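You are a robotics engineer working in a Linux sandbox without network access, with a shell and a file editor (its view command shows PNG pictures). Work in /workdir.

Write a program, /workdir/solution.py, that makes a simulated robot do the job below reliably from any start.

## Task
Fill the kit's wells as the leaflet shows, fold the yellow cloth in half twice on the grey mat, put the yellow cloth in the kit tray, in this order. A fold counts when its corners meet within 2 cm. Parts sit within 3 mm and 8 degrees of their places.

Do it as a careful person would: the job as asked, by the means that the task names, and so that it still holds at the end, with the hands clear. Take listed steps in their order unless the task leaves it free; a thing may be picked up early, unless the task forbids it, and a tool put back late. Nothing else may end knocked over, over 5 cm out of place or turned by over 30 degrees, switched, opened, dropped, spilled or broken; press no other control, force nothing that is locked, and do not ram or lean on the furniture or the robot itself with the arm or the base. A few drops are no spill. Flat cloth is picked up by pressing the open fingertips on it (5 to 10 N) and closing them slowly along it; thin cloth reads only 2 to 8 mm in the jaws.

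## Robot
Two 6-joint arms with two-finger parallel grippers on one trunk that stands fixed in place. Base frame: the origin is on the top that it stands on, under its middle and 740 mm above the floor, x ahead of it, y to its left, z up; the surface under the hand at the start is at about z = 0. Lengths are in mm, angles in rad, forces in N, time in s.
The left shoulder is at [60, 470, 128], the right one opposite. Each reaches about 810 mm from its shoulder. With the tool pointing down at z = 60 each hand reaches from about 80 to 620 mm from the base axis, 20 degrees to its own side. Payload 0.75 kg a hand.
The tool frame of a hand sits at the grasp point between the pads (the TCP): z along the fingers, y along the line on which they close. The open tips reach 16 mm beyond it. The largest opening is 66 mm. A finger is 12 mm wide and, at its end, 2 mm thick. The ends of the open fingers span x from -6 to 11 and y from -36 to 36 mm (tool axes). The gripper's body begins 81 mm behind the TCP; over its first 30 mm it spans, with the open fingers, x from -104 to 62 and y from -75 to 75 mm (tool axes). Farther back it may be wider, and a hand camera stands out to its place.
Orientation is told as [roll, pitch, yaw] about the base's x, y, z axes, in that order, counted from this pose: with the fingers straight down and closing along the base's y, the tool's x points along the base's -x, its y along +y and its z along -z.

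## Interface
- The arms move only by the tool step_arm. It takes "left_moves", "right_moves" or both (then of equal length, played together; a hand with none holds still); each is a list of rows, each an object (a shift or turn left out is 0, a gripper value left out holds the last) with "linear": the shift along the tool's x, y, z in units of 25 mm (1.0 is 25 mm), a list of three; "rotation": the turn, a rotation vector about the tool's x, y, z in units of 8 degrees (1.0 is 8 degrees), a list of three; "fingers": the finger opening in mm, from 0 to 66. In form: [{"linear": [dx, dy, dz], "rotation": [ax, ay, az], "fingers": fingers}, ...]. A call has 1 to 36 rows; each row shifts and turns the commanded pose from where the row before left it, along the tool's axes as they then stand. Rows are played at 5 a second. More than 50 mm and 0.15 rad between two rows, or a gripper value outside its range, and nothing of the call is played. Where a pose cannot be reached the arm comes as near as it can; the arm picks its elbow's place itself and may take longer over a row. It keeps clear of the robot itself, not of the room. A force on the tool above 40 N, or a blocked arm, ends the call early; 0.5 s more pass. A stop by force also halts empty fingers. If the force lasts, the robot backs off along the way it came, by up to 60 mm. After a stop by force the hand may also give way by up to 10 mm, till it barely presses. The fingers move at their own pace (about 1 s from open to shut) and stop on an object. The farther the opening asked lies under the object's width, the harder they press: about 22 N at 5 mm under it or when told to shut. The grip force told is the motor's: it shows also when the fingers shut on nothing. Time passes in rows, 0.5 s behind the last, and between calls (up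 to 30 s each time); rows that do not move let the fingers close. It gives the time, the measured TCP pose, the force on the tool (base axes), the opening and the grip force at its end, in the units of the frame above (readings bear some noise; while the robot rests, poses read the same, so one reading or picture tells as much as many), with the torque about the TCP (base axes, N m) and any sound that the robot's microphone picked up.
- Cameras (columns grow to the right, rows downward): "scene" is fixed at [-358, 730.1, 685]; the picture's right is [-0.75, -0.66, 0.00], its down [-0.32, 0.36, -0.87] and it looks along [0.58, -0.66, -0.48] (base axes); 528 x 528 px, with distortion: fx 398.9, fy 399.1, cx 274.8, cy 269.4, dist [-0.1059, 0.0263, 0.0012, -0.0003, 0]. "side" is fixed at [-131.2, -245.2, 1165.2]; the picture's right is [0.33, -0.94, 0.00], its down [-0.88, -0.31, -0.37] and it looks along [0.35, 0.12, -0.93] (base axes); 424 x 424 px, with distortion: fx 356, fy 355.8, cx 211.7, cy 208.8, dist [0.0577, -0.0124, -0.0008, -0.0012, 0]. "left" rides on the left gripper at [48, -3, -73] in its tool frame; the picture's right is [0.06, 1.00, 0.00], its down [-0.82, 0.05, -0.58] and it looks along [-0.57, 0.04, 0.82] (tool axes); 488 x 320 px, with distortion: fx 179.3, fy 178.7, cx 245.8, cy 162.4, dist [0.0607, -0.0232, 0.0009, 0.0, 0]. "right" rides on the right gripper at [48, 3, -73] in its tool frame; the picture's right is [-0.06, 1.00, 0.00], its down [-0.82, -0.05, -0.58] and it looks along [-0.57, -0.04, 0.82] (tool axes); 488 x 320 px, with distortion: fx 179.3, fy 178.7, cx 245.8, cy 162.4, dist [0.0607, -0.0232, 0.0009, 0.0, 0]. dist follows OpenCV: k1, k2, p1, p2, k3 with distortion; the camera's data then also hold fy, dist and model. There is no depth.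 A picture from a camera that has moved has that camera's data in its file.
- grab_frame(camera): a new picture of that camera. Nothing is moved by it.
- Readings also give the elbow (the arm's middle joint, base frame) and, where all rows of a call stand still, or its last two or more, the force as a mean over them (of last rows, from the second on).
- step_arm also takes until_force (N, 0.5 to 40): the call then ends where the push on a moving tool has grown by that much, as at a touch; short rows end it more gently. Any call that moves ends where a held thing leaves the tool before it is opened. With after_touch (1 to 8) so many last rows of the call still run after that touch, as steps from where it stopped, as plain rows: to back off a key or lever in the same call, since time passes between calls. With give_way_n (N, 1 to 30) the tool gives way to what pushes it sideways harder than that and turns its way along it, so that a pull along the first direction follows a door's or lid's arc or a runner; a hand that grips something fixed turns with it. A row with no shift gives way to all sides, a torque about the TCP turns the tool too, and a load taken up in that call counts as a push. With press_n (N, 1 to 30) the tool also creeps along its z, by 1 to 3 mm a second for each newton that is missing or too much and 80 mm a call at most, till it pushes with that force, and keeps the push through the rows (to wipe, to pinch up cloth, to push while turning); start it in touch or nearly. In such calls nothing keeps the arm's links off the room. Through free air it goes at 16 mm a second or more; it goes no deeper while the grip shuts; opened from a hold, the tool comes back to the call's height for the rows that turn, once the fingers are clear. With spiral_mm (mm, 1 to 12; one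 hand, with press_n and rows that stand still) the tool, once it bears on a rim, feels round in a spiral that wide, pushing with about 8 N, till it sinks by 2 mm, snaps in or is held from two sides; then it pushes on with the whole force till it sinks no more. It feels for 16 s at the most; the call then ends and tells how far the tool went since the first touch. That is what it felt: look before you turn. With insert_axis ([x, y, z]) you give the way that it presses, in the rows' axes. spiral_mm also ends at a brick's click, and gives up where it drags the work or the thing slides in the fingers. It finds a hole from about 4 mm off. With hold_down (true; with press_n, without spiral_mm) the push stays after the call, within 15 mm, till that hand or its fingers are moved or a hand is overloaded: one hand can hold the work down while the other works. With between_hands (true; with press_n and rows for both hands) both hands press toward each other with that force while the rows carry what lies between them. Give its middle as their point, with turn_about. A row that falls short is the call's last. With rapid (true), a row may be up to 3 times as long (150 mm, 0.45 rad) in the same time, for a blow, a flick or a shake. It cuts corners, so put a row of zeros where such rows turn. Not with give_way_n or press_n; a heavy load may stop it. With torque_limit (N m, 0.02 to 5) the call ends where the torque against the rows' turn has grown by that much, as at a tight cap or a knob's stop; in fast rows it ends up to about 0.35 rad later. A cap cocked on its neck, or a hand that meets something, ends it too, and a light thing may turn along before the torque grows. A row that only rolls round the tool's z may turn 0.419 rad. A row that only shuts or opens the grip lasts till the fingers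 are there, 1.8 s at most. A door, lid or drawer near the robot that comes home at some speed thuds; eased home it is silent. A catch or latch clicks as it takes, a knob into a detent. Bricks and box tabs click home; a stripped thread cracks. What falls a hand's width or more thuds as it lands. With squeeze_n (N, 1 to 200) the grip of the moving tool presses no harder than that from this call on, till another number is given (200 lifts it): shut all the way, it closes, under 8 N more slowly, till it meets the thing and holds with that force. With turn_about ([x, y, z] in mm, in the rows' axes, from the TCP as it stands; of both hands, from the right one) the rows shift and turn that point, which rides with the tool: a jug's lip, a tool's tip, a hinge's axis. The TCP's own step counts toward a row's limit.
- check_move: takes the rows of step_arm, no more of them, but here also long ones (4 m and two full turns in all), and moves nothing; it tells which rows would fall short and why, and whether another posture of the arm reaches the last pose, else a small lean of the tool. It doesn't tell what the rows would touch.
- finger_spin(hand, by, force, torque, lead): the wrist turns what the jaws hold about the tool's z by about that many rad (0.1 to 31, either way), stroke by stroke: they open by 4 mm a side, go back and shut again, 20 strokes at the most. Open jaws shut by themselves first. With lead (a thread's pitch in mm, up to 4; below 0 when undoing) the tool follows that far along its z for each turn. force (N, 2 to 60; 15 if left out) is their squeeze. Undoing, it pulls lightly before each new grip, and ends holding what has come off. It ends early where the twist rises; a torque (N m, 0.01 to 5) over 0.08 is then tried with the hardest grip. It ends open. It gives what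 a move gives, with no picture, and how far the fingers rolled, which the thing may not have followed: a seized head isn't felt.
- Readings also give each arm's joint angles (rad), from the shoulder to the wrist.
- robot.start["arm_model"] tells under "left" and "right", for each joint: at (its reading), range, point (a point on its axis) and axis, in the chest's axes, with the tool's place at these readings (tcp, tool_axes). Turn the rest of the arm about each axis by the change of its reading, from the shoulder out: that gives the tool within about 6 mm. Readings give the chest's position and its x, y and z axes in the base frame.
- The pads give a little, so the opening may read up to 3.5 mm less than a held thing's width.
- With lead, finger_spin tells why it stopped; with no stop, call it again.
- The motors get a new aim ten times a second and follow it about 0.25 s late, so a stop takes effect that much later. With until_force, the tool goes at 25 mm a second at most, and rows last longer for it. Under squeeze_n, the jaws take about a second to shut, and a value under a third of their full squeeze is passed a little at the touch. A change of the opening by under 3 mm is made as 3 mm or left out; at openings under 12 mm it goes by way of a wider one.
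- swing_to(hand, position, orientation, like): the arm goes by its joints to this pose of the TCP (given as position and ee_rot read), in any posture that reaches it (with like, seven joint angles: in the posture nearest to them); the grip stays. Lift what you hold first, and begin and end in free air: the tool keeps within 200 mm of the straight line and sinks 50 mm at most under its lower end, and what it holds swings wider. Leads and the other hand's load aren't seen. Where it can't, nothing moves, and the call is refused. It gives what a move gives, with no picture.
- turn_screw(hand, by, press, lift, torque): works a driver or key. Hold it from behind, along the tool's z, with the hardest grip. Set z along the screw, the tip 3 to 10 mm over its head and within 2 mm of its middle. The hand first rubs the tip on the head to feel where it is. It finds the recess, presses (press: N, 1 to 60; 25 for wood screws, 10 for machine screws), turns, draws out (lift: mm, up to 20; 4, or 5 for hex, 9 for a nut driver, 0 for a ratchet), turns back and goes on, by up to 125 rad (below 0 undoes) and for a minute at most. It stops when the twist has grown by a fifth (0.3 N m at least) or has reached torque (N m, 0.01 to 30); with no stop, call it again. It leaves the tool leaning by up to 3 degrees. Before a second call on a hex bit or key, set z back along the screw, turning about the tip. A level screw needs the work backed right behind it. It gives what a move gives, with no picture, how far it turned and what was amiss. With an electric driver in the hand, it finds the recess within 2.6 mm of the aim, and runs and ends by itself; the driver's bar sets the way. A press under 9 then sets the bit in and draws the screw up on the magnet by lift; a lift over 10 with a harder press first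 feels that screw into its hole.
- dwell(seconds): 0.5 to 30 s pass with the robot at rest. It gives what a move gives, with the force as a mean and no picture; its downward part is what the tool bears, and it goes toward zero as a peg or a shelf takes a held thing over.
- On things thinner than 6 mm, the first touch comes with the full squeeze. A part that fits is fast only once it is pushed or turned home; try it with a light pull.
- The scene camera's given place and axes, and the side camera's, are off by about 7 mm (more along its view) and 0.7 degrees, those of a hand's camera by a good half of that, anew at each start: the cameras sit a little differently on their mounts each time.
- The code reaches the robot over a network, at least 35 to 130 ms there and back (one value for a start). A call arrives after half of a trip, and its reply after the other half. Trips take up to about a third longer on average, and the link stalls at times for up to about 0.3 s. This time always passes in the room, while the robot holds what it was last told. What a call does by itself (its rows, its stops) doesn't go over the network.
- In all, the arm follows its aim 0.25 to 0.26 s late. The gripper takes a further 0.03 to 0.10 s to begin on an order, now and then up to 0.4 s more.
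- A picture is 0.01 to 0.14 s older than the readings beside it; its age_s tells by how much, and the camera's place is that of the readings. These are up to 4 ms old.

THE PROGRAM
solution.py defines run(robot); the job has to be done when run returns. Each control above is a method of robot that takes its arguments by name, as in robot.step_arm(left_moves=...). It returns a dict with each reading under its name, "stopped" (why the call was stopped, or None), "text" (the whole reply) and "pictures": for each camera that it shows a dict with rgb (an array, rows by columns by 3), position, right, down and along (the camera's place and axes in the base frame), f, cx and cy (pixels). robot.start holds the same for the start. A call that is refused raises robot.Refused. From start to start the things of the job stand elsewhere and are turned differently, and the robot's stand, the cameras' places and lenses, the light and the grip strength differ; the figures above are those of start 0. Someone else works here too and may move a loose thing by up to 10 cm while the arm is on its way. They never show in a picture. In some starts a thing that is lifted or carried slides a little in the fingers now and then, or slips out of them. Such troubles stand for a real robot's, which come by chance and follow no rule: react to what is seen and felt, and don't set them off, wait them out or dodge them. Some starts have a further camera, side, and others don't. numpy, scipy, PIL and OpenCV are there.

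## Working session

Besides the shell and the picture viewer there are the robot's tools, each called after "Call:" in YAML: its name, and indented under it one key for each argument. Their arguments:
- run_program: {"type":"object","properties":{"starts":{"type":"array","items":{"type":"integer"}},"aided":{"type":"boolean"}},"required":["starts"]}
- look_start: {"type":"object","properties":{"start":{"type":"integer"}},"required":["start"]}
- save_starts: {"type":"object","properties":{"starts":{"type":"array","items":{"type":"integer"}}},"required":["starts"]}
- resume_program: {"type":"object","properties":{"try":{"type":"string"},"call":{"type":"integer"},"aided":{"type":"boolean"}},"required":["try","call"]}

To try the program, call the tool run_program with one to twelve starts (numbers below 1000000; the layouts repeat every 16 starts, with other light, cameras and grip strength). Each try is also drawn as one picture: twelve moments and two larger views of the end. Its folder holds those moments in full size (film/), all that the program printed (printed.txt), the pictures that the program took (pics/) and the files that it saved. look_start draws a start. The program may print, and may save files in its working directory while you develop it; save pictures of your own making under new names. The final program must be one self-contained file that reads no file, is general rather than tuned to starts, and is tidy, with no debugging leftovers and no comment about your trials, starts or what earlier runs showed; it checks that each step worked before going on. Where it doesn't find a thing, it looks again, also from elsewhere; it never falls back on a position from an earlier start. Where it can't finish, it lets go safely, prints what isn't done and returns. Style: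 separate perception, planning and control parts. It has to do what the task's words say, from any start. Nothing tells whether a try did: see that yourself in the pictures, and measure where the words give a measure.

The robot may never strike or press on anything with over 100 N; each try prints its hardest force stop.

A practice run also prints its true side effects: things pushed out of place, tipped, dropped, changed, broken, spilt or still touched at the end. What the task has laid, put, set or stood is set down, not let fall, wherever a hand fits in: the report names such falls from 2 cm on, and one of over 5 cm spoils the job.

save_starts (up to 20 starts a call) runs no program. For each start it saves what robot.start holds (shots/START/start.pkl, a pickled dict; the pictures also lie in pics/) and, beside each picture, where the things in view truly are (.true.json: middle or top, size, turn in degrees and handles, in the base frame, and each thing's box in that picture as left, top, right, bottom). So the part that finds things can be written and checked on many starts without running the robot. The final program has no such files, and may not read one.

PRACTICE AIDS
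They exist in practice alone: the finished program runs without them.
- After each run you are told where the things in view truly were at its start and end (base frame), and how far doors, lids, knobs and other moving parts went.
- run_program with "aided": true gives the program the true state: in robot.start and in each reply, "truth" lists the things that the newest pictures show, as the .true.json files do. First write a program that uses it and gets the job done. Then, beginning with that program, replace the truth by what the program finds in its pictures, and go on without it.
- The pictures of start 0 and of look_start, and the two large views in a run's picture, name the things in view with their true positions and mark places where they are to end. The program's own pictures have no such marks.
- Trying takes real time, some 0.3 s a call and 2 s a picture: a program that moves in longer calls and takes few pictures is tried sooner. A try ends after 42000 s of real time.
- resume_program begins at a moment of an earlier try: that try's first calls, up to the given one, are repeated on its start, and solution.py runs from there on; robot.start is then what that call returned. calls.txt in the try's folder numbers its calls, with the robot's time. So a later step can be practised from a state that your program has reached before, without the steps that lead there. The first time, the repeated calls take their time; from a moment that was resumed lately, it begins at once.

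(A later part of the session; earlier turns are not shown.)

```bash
            view.pose = arm.true_pose(view.joints) * arm.true_mount()
    scene = Scene(tray=search_table(views[::2], TRAY_TEMPLATE, np.arange(0, 420, 30), np.arange(-420, 330, 30), np.arange(-180, 180, 15) * DEG),
                  mat=search_table(views, MAT_TEMPLATE, np.arange(120, 420, 15), np.arange(-220, 100, 15), np.arange(-12, 13, 4) * DEG))
    count = len(Arm.ERROR_SPREAD)
    spread = np.r_[np.tile(Arm.ERROR_SPREAD, len(arms)), 50, 50, 0.2, 50, 50, 0.2]
    landmarks = np.r_[scene.tray.p[:2], scene.tray.yaw, scene.mat.p[:2], scene.mat.yaw]
    prior = np.r_[np.zeros(count * len(arms)), landmarks]
    x = np.concatenate([arm.errors for arm in arms.values()] + [landmarks])

    def unpack(x):
        return dict(zip(arms, x[:-6].reshape(-1, count))), placed(*x[-6:-3]), placed(*x[-3:])

    def camera(view, errors):
        arm = arms[view.hand]
        return arm.true_pose(view.joints, errors[view.hand]) * arm.true_mount(errors[view.hand])

    def misses(x):
        errors, tray, mat = unpack(x)
        result = [2 * found.misses(view, arms[hand].true_mount(errors[hand])) for hand, (view, found) in fingers.items()]
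        for view, on_tray, on_mat in sightings:
            pose = camera(view, errors)
            result += [on_tray.misses(view, tray.inverse() * pose), on_mat.misses(view, mat.inverse() * pose)]
        return np.concatenate(result)

    for view in views:
        view.pose = turned_onto_landmarks(view, scene)
    for reach in (10, 6, 3):
        sightings = [(view, sight_tray(view, scene.tray.inverse() * view.pose, reach),
                      sight_mat(view, scene.mat.inverse() * view.pose, reach)) for view in views]
        x = robust_fit(misses, x, prior, spread, reach / 6, rounds=3)
        errors, scene.tray, scene.mat = unpack(x)
        for view in views:
            view.pose = camera(view, errors)
    for hand, arm in arms.items():
        arm.errors = errors[hand]
    scene.leaflet = search_table(views, LEAFLET_TEMPLATE, np.arange(380, 640, 12), np.arange(-320, 240, 16), np.arange(-15, 16, 5) * DEG)
    return scene, np.median(abs(misses(x)))
EOF
cat > 60_control.py <<'EOF'


# ======================================================================================
# Control: moving the hands
# ======================================================================================

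ROW_SHIFT, ROW_TURN, MOST_ROWS = 25.0, 8 * DEG, 36


class Hand:
    """One arm as it is driven: where it is, and what it has been told.

    The joints stop short of their aim by their friction and hang below it by the arm's weight, so
    the pose that is commanded leads the wanted one by both.
    """

    PLAY = np.array([4.5, 8, 8, 0.5, 1, 5]) * 1e-3

    def __init__(self, name, start):
        self.name = name
        self.arm = Arm(start["arm_model"][name], np.array(start["chest position"]))
        self.take(start)
        self.arm.mount = self.read.inverse() * View(start["pictures"][name]).read_pose
        self.command = self.read
        self.lead, self.bias = np.zeros(6), np.zeros(6)
        self.aim = self.joints

    def take(self, reply):
        roll, pitch, yaw = reply[self.name + "_ee_rot"]
        self.read = tool_pose(reply[self.name + "_position"], yaw, pitch, roll)
        self.joints = self.arm.read_joints(self.read)
        self.gap = reply[self.name + "_finger_gap"]
        self.force = np.array(reply[self.name + "_wrist_force"])

    @property
    def pose(self):
        """Where the tool truly is."""
        return self.arm.true_pose(self.joints)

    @property
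    def goal(self):
        """Where the tool was last meant to be."""
        return self.arm.true_pose(self.aim)

    def sag(self, q):
        return np.array([0, 0.002 + 0.018 * self.arm.levers(q)[0], 0.010, 0, 0, 0])

    def rows_to(self, q):
        """The rows that bring the joints from their last aim to q, each with the pose it commands."""
        self.lead = np.clip(self.lead + 5 * (q - self.aim), -self.PLAY, self.PLAY)
        self.aim = q
        target = self.arm.read_pose(q + self.lead + self.bias - self.sag(q))
        step = self.command.inverse() * target
        self.command = target
        return {"linear": (step.p / ROW_SHIFT).tolist(), "rotation": (rotation_vector(step.R) / ROW_TURN).tolist()}

    def accept(self):
        """Takes the place where the joints have come to rest as their aim, without moving them."""
        self.bias = self.arm.read_joints(self.command) - self.joints - self.lead + self.sag(self.joints)
        self.aim = self.joints


class Driver:
    """Plays paths of true tool poses on the robot and takes pictures."""

    def __init__(self, robot):
        self.robot = robot
        self.hands = {name: Hand(name, robot.start) for name in ("left", "right")}
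        self.arms = {name: hand.arm for name, hand in self.hands.items()}
        self.fixed_cameras = [name for name in robot.start["pictures"] if name not in self.hands]

    def take(self, reply):
        for hand in self.hands.values():
            hand.take(reply)
        return reply

    def look(self, camera):
        view = View(self.robot.grab_frame(camera=camera)["pictures"][camera])
        if camera in self.hands:
            hand = self.hands[camera]
            view.hand, view.gap = camera, hand.gap
            view.joints = hand.arm.read_joints(view.read_pose * hand.arm.mount.inverse())
            view.pose = hand.arm.true_pose(view.joints) * hand.arm.true_mount()
        return view

    def synchronise(self, name):
        """Makes the commanded pose known again, by a swing to where the hand is."""
        hand = self.hands[name]
        hand.lead, hand.bias, hand.aim = np.zeros(6), np.zeros(6), hand.joints
        hand.command = hand.arm.read_pose(hand.joints - hand.sag(hand.joints))
        angles = Rotation.from_matrix(hand.command.R @ POINTING_DOWN).as_euler("xyz")
        self.take(self.robot.swing_to(hand=name, position=hand.command.p.tolist(), orientation=angles.tolist()))

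    def play(self, paths, gaps=None, **options):
        """Plays lists of joint angles, one for each row, and gives why that was stopped, if it was.

        gaps gives a hand's opening, or a list of openings for the rows.
        """
        count = max(len(path) for path in paths.values())
        for first in range(0, count, MOST_ROWS):
            moves, commanded = {}, {}
            for name, path in paths.items():
                hand, rows = self.hands[name], []
                commanded[name] = [hand.command]
                for index in range(first, min(first + MOST_ROWS, count)):
                    rows.append(hand.rows_to(path[min(index, len(path) - 1)]))
                    commanded[name].append(hand.command)
                    if gaps and name in gaps:
                        openings = np.atleast_1d(gaps[name])
                        rows[-1]["fingers"] = float(np.clip(openings[min(index, len(openings) - 1)], 0, FULL_GAP))
                moves[name + "_moves"] = rows
            reply = self.take(self.robot.step_arm(**moves, **options))
            if reply["stopped"]:
                for name in paths:
                    hand = self.hands[name]
                    hand.command = nearest_on_path(commanded[name], hand.read.p)
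                    hand.lead, hand.aim = np.zeros(6), hand.joints
                return reply["stopped"]
        return None

    def move(self, routes, speed=200.0, gaps=None, rest=0, **options):
        """Moves hands together along straight lines through poses, and waits rest rows."""
        routes = {name: [self.hands[name].goal] + (route if isinstance(route, list) else [route]) for name, route in routes.items()}
        paths = joint_paths(self.arms, routes, speed)
        return self.play({name: path + path[-1:] * rest for name, path in paths.items()}, gaps, **options)

    def settle(self, goals, tolerance=0.6, tries=4):
        """Corrects hands that stand free near their goals till the fingertips are within tolerance."""
        for _ in range(tries):
            for name in goals:
                self.hands[name].accept()
            off = {name: goal for name, goal in goals.items() if norm(self.hands[name].pose(TIP) - goal(TIP)) > tolerance}
            if not off:
                return
            self.move(off, speed=20)
EOF
cat > 50_paths.py <<'EOF'


# ======================================================================================
# Planning: paths
# ======================================================================================

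def between(arm, start, end):
    """A function that gives the poses on the straight way from start (0) to end (1), and the turn on it.

    The tool spins about its own axis the way round that the wrist allows.
    """
    swing = np.cross(start.R[:, 2], end.R[:, 2])
    swing = unit(swing) * np.arctan2(norm(swing), start.R[:, 2] @ end.R[:, 2])
    spin = rotation_vector((rotation(swing) @ start.R).T @ end.R)[2]
    first, last = arm.joints(start), arm.joints(end)
    allowed = (last[5] - first[5]) - (last[0] - first[0])
    spin += 2 * np.pi * np.round((allowed - spin) / (2 * np.pi))

    def pose(share):
        return Pose(start.p + share * (end.p - start.p), rotation(share * swing) @ start.R @ rotation(share * spin * Z))
    return pose, np.hypot(norm(swing), spin)


def nearest_on_path(poses, point):
    """The pose on the lines through these poses that lies nearest to a point."""
    options = []
    for start, end in zip(poses, poses[1:]):
        line = end.p - start.p
        share = np.clip((point - start.p) @ line / max(line @ line, 1e-9), 0, 1)
        options.append(Pose(start.p + share * line, start.R @ rotation(share * rotation_vector(start.R.T @ end.R))))
    return min(options, key=lambda pose: norm(pose.p - point))


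def joint_paths(arms, routes, speed):
    """Joint angles for each row of routes that are passed together, leg by leg, easing in and out."""
    count = max(len(route) for route in routes.values())
    routes = {name: route + route[-1:] * (count - len(route)) for name, route in routes.items()}
    legs, rows = [], []
    for index in range(count - 1):
        ways = {name: between(arms[name], *route[index:index + 2]) for name, route in routes.items()}
        length = max(norm(route[index + 1].p - route[index].p) for route in routes.values())
        legs.append({name: way[0] for name, way in ways.items()})
        rows.append(max(length / min(speed / 5, 42), max(way[1] for way in ways.values()) / 0.12, 1e-6))
    ends = np.r_[0, np.cumsum(rows)]
    pace = np.ones(int(np.ceil(ends[-1])) + (ends[-1] > 1))
    pace[[0, -1]] = 0.5
    paths = {name: [] for name in routes}
    for time in np.cumsum(pace) / pace.sum() * ends[-1]:
        index = min(np.searchsorted(ends, time) - 1, count - 2)
        for name, path in paths.items():
            path.append(arms[name].joints(legs[index][name]((time - ends[index]) / rows[index])))
    return paths
EOF
cat > 80_job.py <<'EOF'


# ======================================================================================
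# The job
# ======================================================================================

# Poses from which the hands look the table over, high above all on it: x, y, z, yaw and pitch in degrees.
SURVEY = [{"left": (270, 300, 300, -30, 10), "right": (230, -270, 300, 0, 15)},
          {"left": (340, 330, 240, 10, 20), "right": (330, -400, 250, -10, 20)},
          {"left": (290, 260, 190, -50, -10), "right": (330, -330, 200, 55, 10)},
          {"left": (240, 230, 260, -90, 5), "right": (230, -290, 165, 90, 5)},
          {"left": (250, 240, 170, -150, 10), "right": (250, -170, 165, 115, 15)},
          {"left": (290, 200, 190, -115, -15), "right": (270, -100, 230, 60, 10)},
          {"left": (280, 70, 170, -95, -10), "right": (230, -230, 165, 30, 15)},
          {"left": (170, 70, 200, -60, -5), "right": (190, -300, 190, -15, -15)}]


def survey(driver):
    """Looks the table over with both hands and calibrates them; gives the scene and the views."""
    for name in driver.hands:
        driver.synchronise(name)
    driver.move({name: Pose(at_height(hand.pose.p - 30 * X, max(hand.pose.p[2], 280)), hand.pose.R) for name, hand in driver.hands.items()},
                gaps=dict.fromkeys(driver.hands, FULL_GAP))
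    views, mounts = [], {name: [] for name in driver.hands}
    for stop in SURVEY:
        driver.move({name: tool_pose(spot[:3], spot[3] * DEG, spot[4] * DEG) for name, spot in stop.items()}, rest=1)
        for name in stop:
            views.append(driver.look(name))
            mounts[name].append(driver.hands[name].read.inverse() * views[-1].read_pose)
    for name, arm in driver.arms.items():
        arm.mount = Pose(np.mean([m.p for m in mounts[name]], 0), Rotation.from_matrix([m.R for m in mounts[name]]).mean().as_matrix())
    for view in views:
        arm = driver.arms[view.hand]
        view.joints = arm.read_joints(view.read_pose * arm.mount.inverse())
    scene, miss = calibrate(driver.arms, views)
    return scene, views, miss
EOF
cd ..; cat > dev/build.py <<'EOF'
import glob
open('/workdir/dev/prog.py','w').write(''.join(open(f).read() for f in sorted(glob.glob('/workdir/src/*.py'))))
EOF
cat > dev/harness.py <<'EOF'
import sys,pickle,time,traceback,shutil
sys.path.insert(0,'/workdir/dev')
import numpy as np
import prog as P
np.set_printoptions(precision=1,suppress=True,linewidth=200)
class Proxy:
    """records every call; keeps the truth; say() writes to log.txt"""
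    def __init__(s,robot):
        s._r=robot; s.start=robot.start; s.Refused=robot.Refused; s.calls=[]; s.truth={}; s.t0=time.time(); s.time=0; s.f=open('log.txt','w'); s.keep={}; s.n=0
        s._note('start',{},robot.start); shutil.copy('/workdir/dev/prog.py','prog_used.py')
    def _note(s,name,kw,r):
        for t in r.get('truth',[]) or []:
            if 'centre' in t and not(t['name']=='leaflet' and t['centre'][1]>500): s.truth[t['name']]=t
        s.time=r.get('time',s.time); s.last=r
        s.calls.append(dict(name=name,kw=kw,reply=dict(r),truth=dict(s.truth),time=s.time))
    def __getattr__(s,name):
        if name.startswith('_'): raise AttributeError(name)
        def call(**kw):
            r=getattr(s._r,name)(**kw); s.n+=1; s._note(name,kw,r)
            if r.get('stopped') and 'until_force' not in kw: s.say('STOP',r['stopped'][:150])
            return r
        return call
    def say(s,*a): print(f'[{s.n} {s.time:.0f}s]',*a,file=s.f,flush=True)
    def corners(s): return np.array(s.truth['yellow cloth']['own_corners'])
    def save(s): pickle.dump(dict(calls=s.calls,keep=s.keep),open('log.pkl','wb')); s.say('real',round(time.time()-s.t0))
def wrap(body):
    def run(robot):
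        r=Proxy(robot)
        try: body(r)
        except BaseException: r.say(traceback.format_exc()); print(traceback.format_exc()[-300:])
        finally: r.save()
    return run
EOF
python3 dev/build.py; cat > solution.py <<'EOF'
import sys; sys.path.insert(0,'/workdir/dev')
from harness import *
from prog import *
def body(r):
    d=Driver(r); t=time.time()
    scene,views,miss=survey(d)
    r.say('miss',round(miss,2),'tray',scene.tray.p,round(scene.tray.yaw/DEG,2),'mat',scene.mat.p,round(scene.mat.yaw/DEG,2),'leaflet',scene.leaflet.p,round(scene.leaflet.yaw/DEG,1),r.truth.get('leaflet',{}).get('centre'),r.truth.get('leaflet',{}).get('yaw'))
    for h,a in d.arms.items(): r.say(h,a.errors[:8]/DEG,a.errors[8:11],a.errors[11:13]/DEG,a.errors[13:16],a.errors[16:]/DEG)
    r.keep['arms']=d.arms; r.keep['scene']=scene; V=r.keep['views']=[]
    d.move({'left':tool_pose([280,300,200],-60*DEG)})
    h=d.hands['right']
    for part in PARTS:
        c=np.array(r.truth[part.name]['centre']); yaw=bearing(c-h.arm.shoulder)*.5
        for z,back,pitch in((170,0,0),(150,50,-10)):
            g=tool_pose(at_height(c-back*heading(yaw)-max(0,c[0]-370)*X,z),yaw,pitch*DEG)
            if h.arm.margin(h.arm.joints(g))<.05: continue
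            d.move({'right':g}); e0=h.pose.p-g.p; n=r.n; d.settle({'right':g}); r.say('err',e0,h.pose.p-g.p,r.n-n)
            V.append((part.name,c,d.look('right')))
    d.move({'right':tool_pose([250,-300,200],60*DEG)})
    h=d.hands['left']
    for p in([330,300],[330,200],[130,290]):
        g=tool_pose(p+[35],-60*DEG); d.move({'left':[g.shifted(60*Z),g]},gaps={'left':20}); d.settle({'left':g})
        s=d.move({'left':g.shifted(-35*Z)},speed=15,until_force=5); r.say('touch',h.pose(TIP),h.force)
        d.move({'left':g.shifted(60*Z)}); r.say('after',h.pose.p-g.shifted(60*Z).p)
run=wrap(body)
EOF
```

```text
(no output)
```

Call:
run_program:
  starts: [2,6,8,9,13]
  aided: true

```text
start 2: the program crashed; ended at 0 s after 0 calls; force stops 0; side effects: none; picture: runs/007_start2/film.png
truly, at the start (base frame, mm): swab tube middle [318.0, -190.0, 42.0], turned 9.0 degrees; air blower middle [322.0, -406.0, 49.0], turned 173.0 degrees; dust brush middle [314.0, -60.0, 35.0], turned -148.0 degrees; spray bottle middle [508.0, -360.0, 51.0], turned 13.0 degrees; putty jar middle [343.0, -321.0, 23.0], turned -48.0 degrees; yellow cloth middle [225.0, 87.0, 22.0], its own corners [[141.0, 137.0, 5.0], [207.0, 84.0, 1.0], [187.0, 32.0, 9.0], [271.0, 189.0, 1.0]], 26% lying open; grey mat top [272.0, -70.0, 0.0], turned -90.0 degrees; kit tray top [93.0, -220.0, 4.0], turned -90.0 degrees; scrap tray middle [237.0, 685.0, 12.0], turned -90.0 degrees; kit tray middle [125.0, -220.0, 15.0], turned -90.0 degrees; leaflet middle [436.0, 860.0, 133.0], turned -90.0 degrees
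truly, at the end (base frame, mm): swab tube middle [318.0, -190.0, 42.0], turned 9.0 degrees; air blower middle [322.0, -406.0, 49.0], turned 173.0 degrees; dust brush middle [314.0, -60.0, 35.0], turned -148.0 degrees; spray bottle middle [508.0, -360.0, 51.0], turned 13.0 degrees; putty jar middle [343.0, -321.0, 23.0], turned -48.0 degrees; yellow cloth middle [225.0, 87.0, 22.0], its own corners [[141.0, 137.0, 5.0], [207.0, 84.0, 1.0], [187.0, 32.0, 9.0], [271.0, 189.0, 1.0]], 26% lying open; grey mat top [272.0, -70.0, 0.0], turned -90.0 degrees; kit tray top [93.0, -220.0, 4.0], turned -90.0 degrees; scrap tray middle [237.0, 685.0, 12.0], turned -90.0 degrees; kit tray middle [125.0, -220.0, 15.0], turned -90.0 degrees; leaflet middle [436.0, 860.0, 133.0], turned -90.0 degrees
Traceback (most recent call last):
  File "solution.py", line 25, in <module>
    run=wrap(body)
  File "/workdir/dev/prog.py", line 45, in wrap
    return (angle + np.pi) % (2 * np.pi) - np.pi
            ~~~~~~^~~~~~~
TypeError: unsupported operand type(s) for +: 'function' and 'float'

start 6: the program crashed; ended at 0 s after 0 calls; force stops 0; side effects: none; picture: runs/007_start6/film.png
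truly, at the start (base frame, mm): swab tube middle [247.0, -26.0, 42.0], turned 55.0 degrees; air blower middle [333.0, -232.0, 49.0], turned -8.0 degrees; dust brush middle [361.0, -5.0, 35.0], turned 151.0 degrees; spray bottle middle [268.0, -422.0, 51.0], turned -173.0 degrees; putty jar middle [376.0, -393.0, 23.0], turned -88.0 degrees; yellow cloth middle [208.0, 52.0, 21.0], its own corners [[151.0, 126.0, 6.0], [201.0, 50.0, 1.0], [159.0, 36.0, 39.0], [279.0, 141.0, 1.0]], 26% lying open; grey mat top [272.0, -70.0, 0.0], turned -90.0 degrees; kit tray top [93.0, -220.0, 4.0], turned -90.0 degrees; scrap tray middle [237.0, 685.0, 12.0], turned -90.0 degrees; kit tray middle [125.0, -220.0, 15.0], turned -90.0 degrees; leaflet middle [526.0, -70.0, 133.0], turned -90.0 degrees; leaflet middle [436.0, 860.0, 133.0], turned -90.0 degrees; parts board middle [107.0, 700.0, 7.0], turned -90.0 degrees
truly, at the end (base frame, mm): swab tube middle [247.0, -26.0, 42.0], turned 55.0 degrees; air blower middle [333.0, -232.0, 49.0], turned -8.0 degrees; dust brush middle [361.0, -5.0, 35.0], turned 151.0 degrees; spray bottle middle [268.0, -422.0, 51.0], turned -173.0 degrees; putty jar middle [376.0, -393.0, 23.0], turned -88.0 degrees; yellow cloth middle [208.0, 52.0, 21.0], its own corners [[151.0, 126.0, 6.0], [201.0, 50.0, 1.0], [159.0, 36.0, 39.0], [279.0, 141.0, 1.0]], 26% lying open; grey mat top [272.0, -70.0, 0.0], turned -90.0 degrees; kit tray top [93.0, -220.0, 4.0], turned -90.0 degrees; scrap tray middle [237.0, 685.0, 12.0], turned -90.0 degrees; kit tray middle [125.0, -220.0, 15.0], turned -90.0 degrees; leaflet middle [526.0, -70.0, 133.0], turned -90.0 degrees; leaflet middle [436.0, 860.0, 133.0], turned -90.0 degrees; parts board middle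 [107.0, 700.0, 7.0], turned -90.0 degrees
Traceback (most recent call last):
  File "solution.py", line 25, in <module>
    run=wrap(body)
  File "/workdir/dev/prog.py", line 45, in wrap
    return (angle + np.pi) % (2 * np.pi) - np.pi
            ~~~~~~^~~~~~~
TypeError: unsupported operand type(s) for +: 'function' and 'float'

start 8: the program crashed; ended at 0 s after 0 calls; force stops 0; side effects: none; picture: runs/007_start8/film.png
truly, at the start (base frame, mm): swab tube middle [286.0, -36.0, 42.0], turned 13.0 degrees; air blower middle [366.0, -389.0, 49.0], turned -4.0 degrees; dust brush middle [224.0, -36.0, 35.0], turned 114.0 degrees; spray bottle middle [278.0, -337.0, 51.0], turned 105.0 degrees; putty jar middle [311.0, -190.0, 23.0], turned 74.0 degrees; yellow cloth middle [176.0, 66.0, 20.0], its own corners [[96.0, 117.0, 1.0], [166.0, 70.0, 1.0], [130.0, 17.0, 16.0], [233.0, 173.0, 1.0]], 26% lying open; grey mat top [222.0, -70.0, 0.0], turned -90.0 degrees; kit tray top [43.0, -220.0, 4.0], turned -90.0 degrees; leaflet middle [476.0, -70.0, 133.0], turned -90.0 degrees; scrap tray middle [187.0, 685.0, 12.0], turned -90.0 degrees; kit tray middle [75.0, -220.0, 15.0], turned -90.0 degrees; leaflet middle [386.0, 860.0, 133.0], turned -90.0 degrees
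truly, at the end (base frame, mm): swab tube middle [286.0, -36.0, 42.0], turned 13.0 degrees; air blower middle [366.0, -389.0, 49.0], turned -4.0 degrees; dust brush middle [224.0, -36.0, 35.0], turned 114.0 degrees; spray bottle middle [278.0, -337.0, 51.0], turned 105.0 degrees; putty jar middle [311.0, -190.0, 23.0], turned 74.0 degrees; yellow cloth middle [176.0, 66.0, 20.0], its own corners [[96.0, 117.0, 1.0], [166.0, 70.0, 1.0], [130.0, 17.0, 16.0], [233.0, 173.0, 1.0]], 26% lying open; grey mat top [222.0, -70.0, 0.0], turned -90.0 degrees; kit tray top [43.0, -220.0, 4.0], turned -90.0 degrees; leaflet middle [476.0, -70.0, 133.0], turned -90.0 degrees; scrap tray middle [187.0, 685.0, 12.0], turned -90.0 degrees; kit tray middle [75.0, -220.0, 15.0], turned -90.0 degrees; leaflet middle [386.0, 860.0, 133.0], turned -90.0 degrees
Traceback (most recent call last):
  File "solution.py", line 25, in <module>
    run=wrap(body)
  File "/workdir/dev/prog.py", line 45, in wrap
    return (angle + np.pi) % (2 * np.pi) - np.pi
            ~~~~~~^~~~~~~
TypeError: unsupported operand type(s) for +: 'function' and 'float'

start 9: the program crashed; ended at 0 s after 0 calls; force stops 0; side effects: none; picture: runs/007_start9/film.png
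truly, at the start (base frame, mm): swab tube middle [353.0, -131.0, 42.0], turned 37.0 degrees; air blower middle [362.0, -301.0, 49.0], turned -117.0 degrees; dust brush middle [324.0, -407.0, 35.0], turned 98.0 degrees; spray bottle middle [355.0, 51.0, 51.0], turned -41.0 degrees; putty jar middle [282.0, -473.0, 23.0], turned -63.0 degrees; yellow cloth middle [197.0, 106.0, 20.0], its own corners [[131.0, 180.0, 4.0], [184.0, 104.0, 1.0], [154.0, 90.0, 33.0], [279.0, 196.0, 1.0]], 25% lying open; grey mat top [272.0, -70.0, 0.0], turned -90.0 degrees; kit tray top [93.0, -220.0, 4.0], turned -90.0 degrees; scrap tray middle [237.0, 685.0, 12.0], turned -90.0 degrees; kit tray middle [125.0, -220.0, 15.0], turned -90.0 degrees; leaflet middle [436.0, 860.0, 133.0], turned -90.0 degrees; leaflet middle [511.0, -96.0, 133.0], turned -92.0 degrees; parts board middle [107.0, 700.0, 7.0], turned -90.0 degrees
truly, at the end (base frame, mm): swab tube middle [353.0, -131.0, 42.0], turned 37.0 degrees; air blower middle [362.0, -301.0, 49.0], turned -117.0 degrees; dust brush middle [324.0, -407.0, 35.0], turned 98.0 degrees; spray bottle middle [355.0, 51.0, 51.0], turned -41.0 degrees; putty jar middle [282.0, -473.0, 23.0], turned -63.0 degrees; yellow cloth middle [197.0, 106.0, 20.0], its own corners [[131.0, 180.0, 4.0], [184.0, 104.0, 1.0], [154.0, 90.0, 33.0], [279.0, 196.0, 1.0]], 25% lying open; grey mat top [272.0, -70.0, 0.0], turned -90.0 degrees; kit tray top [93.0, -220.0, 4.0], turned -90.0 degrees; scrap tray middle [237.0, 685.0, 12.0], turned -90.0 degrees; kit tray middle [125.0, -220.0, 15.0], turned -90.0 degrees; leaflet middle [436.0, 860.0, 133.0], turned -90.0 degrees; leaflet middle [511.0, -96.0, 133.0], turned -92.0 degrees; parts board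 middle [107.0, 700.0, 7.0], turned -90.0 degrees
Traceback (most recent call last):
  File "solution.py", line 25, in <module>
    run=wrap(body)
  File "/workdir/dev/prog.py", line 45, in wrap
    return (angle + np.pi) % (2 * np.pi) - np.pi
            ~~~~~~^~~~~~~
TypeError: unsupported operand type(s) for +: 'function' and 'float'

start 13: the program crashed; ended at 0 s after 0 calls; force stops 0; side effects: none; picture: runs/007_start13/film.png
truly, at the start (base frame, mm): swab tube middle [338.0, 3.0, 42.0], turned 64.0 degrees; air blower middle [360.0, -377.0, 49.0], turned -96.0 degrees; dust brush middle [259.0, -16.0, 35.0], turned 178.0 degrees; spray bottle middle [315.0, -234.0, 51.0], turned -35.0 degrees; putty jar middle [324.0, -312.0, 23.0], turned 71.0 degrees; yellow cloth middle [169.0, 60.0, 20.0], its own corners [[102.0, 128.0, 1.0], [162.0, 65.0, 1.0], [119.0, 28.0, 29.0], [228.0, 160.0, 1.0]], 26% lying open; grey mat top [272.0, -70.0, 0.0], turned -90.0 degrees; kit tray top [93.0, -220.0, 4.0], turned -90.0 degrees; leaflet middle [507.0, -87.0, 133.0], turned -94.0 degrees; kit tray middle [125.0, -220.0, 15.0], turned -90.0 degrees
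truly, at the end (base frame, mm): swab tube middle [338.0, 3.0, 42.0], turned 64.0 degrees; air blower middle [360.0, -377.0, 49.0], turned -96.0 degrees; dust brush middle [259.0, -16.0, 35.0], turned 178.0 degrees; spray bottle middle [315.0, -234.0, 51.0], turned -35.0 degrees; putty jar middle [324.0, -312.0, 23.0], turned 71.0 degrees; yellow cloth middle [169.0, 60.0, 20.0], its own corners [[102.0, 128.0, 1.0], [162.0, 65.0, 1.0], [119.0, 28.0, 29.0], [228.0, 160.0, 1.0]], 26% lying open; grey mat top [272.0, -70.0, 0.0], turned -90.0 degrees; kit tray top [93.0, -220.0, 4.0], turned -90.0 degrees; leaflet middle [507.0, -87.0, 133.0], turned -94.0 degrees; kit tray middle [125.0, -220.0, 15.0], turned -90.0 degrees
Traceback (most recent call last):
  File "solution.py", line 25, in <module>
    run=wrap(body)
  File "/workdir/dev/prog.py", line 45, in wrap
    return (angle + np.pi) % (2 * np.pi) - np.pi
            ~~~~~~^~~~~~~
TypeError: unsupported operand type(s) for +: 'function' and 'float'
```

```bash
cd /workdir; for f in runs/007*/log.txt; do echo $f; cat $f; done
```

```text
runs/007*/log.txtcat: 'runs/007*/log.txt': No such file or directory
```

```bash
cd /workdir && ls -la . src dev runs && wc -l src/*.py dev/*.py
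```

```text
.:
total 40
drwxr-xr-x  8 agent agent 4096 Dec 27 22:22 .
drwxr-xr-x 22 root  root  4096 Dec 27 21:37 ..
drwxr-xr-x  3 agent agent 4096 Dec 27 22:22 dev
drwxr-xr-x  2 agent agent 4096 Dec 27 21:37 pics
drwxr-xr-x 19 agent agent 4096 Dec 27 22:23 runs
drwxr-xr-x 38 agent agent 4096 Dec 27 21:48 shots
-rw-r--r--  1 agent agent 1607 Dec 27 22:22 solution.py
drwxr-xr-x  2 agent agent 4096 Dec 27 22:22 src
drwxr-xr-x  3 agent agent 4096 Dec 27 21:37 start0

dev:
total 96
drwxr-xr-x 3 agent agent  4096 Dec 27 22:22 .
drwxr-xr-x 8 agent agent  4096 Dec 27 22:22 ..
drwxr-xr-x 2 agent agent  4096 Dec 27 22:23 __pycache__
-rw-r--r-- 1 agent agent  1628 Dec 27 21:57 ana.py
-rw-r--r-- 1 agent agent   124 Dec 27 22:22 build.py
-rw-r--r-- 1 agent agent   445 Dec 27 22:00 e2.py
-rw-r--r-- 1 agent agent  3595 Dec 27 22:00 errfit.py
-rw-r--r-- 1 agent agent  2987 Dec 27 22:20 fingerfit.py
-rw-r--r-- 1 agent agent  1149 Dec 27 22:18 fr.py
-rw-r--r-- 1 agent agent  1652 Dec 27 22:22 harness.py
-rw-r--r-- 1 agent agent  4390 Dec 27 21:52 lib.py
-rw-r--r-- 1 agent agent 36759 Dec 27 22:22 prog.py
-rw-r--r-- 1 agent agent  1994 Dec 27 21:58 trayba.py
-rw-r--r-- 1 agent agent  4763 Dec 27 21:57 trayfit.py

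runs:
total 76
drwxr-xr-x 19 agent agent 4096 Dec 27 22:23 .
drwxr-xr-x  8 agent agent 4096 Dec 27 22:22 ..
drwxr-xr-x  4 agent agent 4096 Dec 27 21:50 003_start1
drwxr-xr-x  4 agent agent 4096 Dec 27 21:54 004_start1
drwxr-xr-x  4 agent agent 4096 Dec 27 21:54 004_start2
drwxr-xr-x  4 agent agent 4096 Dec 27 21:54 004_start3
drwxr-xr-x  4 agent agent 4096 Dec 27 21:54 004_start5
drwxr-xr-x  4 agent agent 4096 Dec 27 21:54 004_start6
drwxr-xr-x  4 agent agent 4096 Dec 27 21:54 004_start9
drwxr-xr-x  4 agent agent 4096 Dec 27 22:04 005_start1
drwxr-xr-x  4 agent agent 4096 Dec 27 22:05 005_start2
drwxr-xr-x  4 agent agent 4096 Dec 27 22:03 005_start3
drwxr-xr-x  4 agent agent 4096 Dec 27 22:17 006_start11
drwxr-xr-x  4 agent agent 4096 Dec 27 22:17 006_start6
drwxr-xr-x  4 agent agent 4096 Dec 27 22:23 007_start13
drwxr-xr-x  4 agent agent 4096 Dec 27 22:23 007_start2
drwxr-xr-x  4 agent agent 4096 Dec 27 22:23 007_start6
drwxr-xr-x  4 agent agent 4096 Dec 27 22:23 007_start8
drwxr-xr-x  4 agent agent 4096 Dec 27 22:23 007_start9

src:
total 56
drwxr-xr-x 2 agent agent 4096 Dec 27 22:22 .
drwxr-xr-x 8 agent agent 4096 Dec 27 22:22 ..
-rw-r--r-- 1 agent agent 8021 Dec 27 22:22 10_geometry.py
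-rw-r--r-- 1 agent agent  364 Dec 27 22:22 20_parts.py
-rw-r--r-- 1 agent agent 9330 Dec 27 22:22 30_views.py
-rw-r--r-- 1 agent agent 8168 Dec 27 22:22 35_scene.py
-rw-r--r-- 1 agent agent 2615 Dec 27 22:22 50_paths.py
-rw-r--r-- 1 agent agent 6174 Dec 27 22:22 60_control.py
-rw-r--r-- 1 agent agent 2087 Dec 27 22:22 80_job.py
  209 src/10_geometry.py
   13 src/20_parts.py
  183 src/30_views.py
  157 src/35_scene.py
   52 src/50_paths.py
  135 src/60_control.py
   36 src/80_job.py
   27 dev/ana.py
    2 dev/build.py
    8 dev/e2.py
   63 dev/errfit.py
   42 dev/fingerfit.py
   20 dev/fr.py
   32 dev/harness.py
   82 dev/lib.py
  785 dev/prog.py
   32 dev/trayba.py
   76 dev/trayfit.py
 1954 total
```

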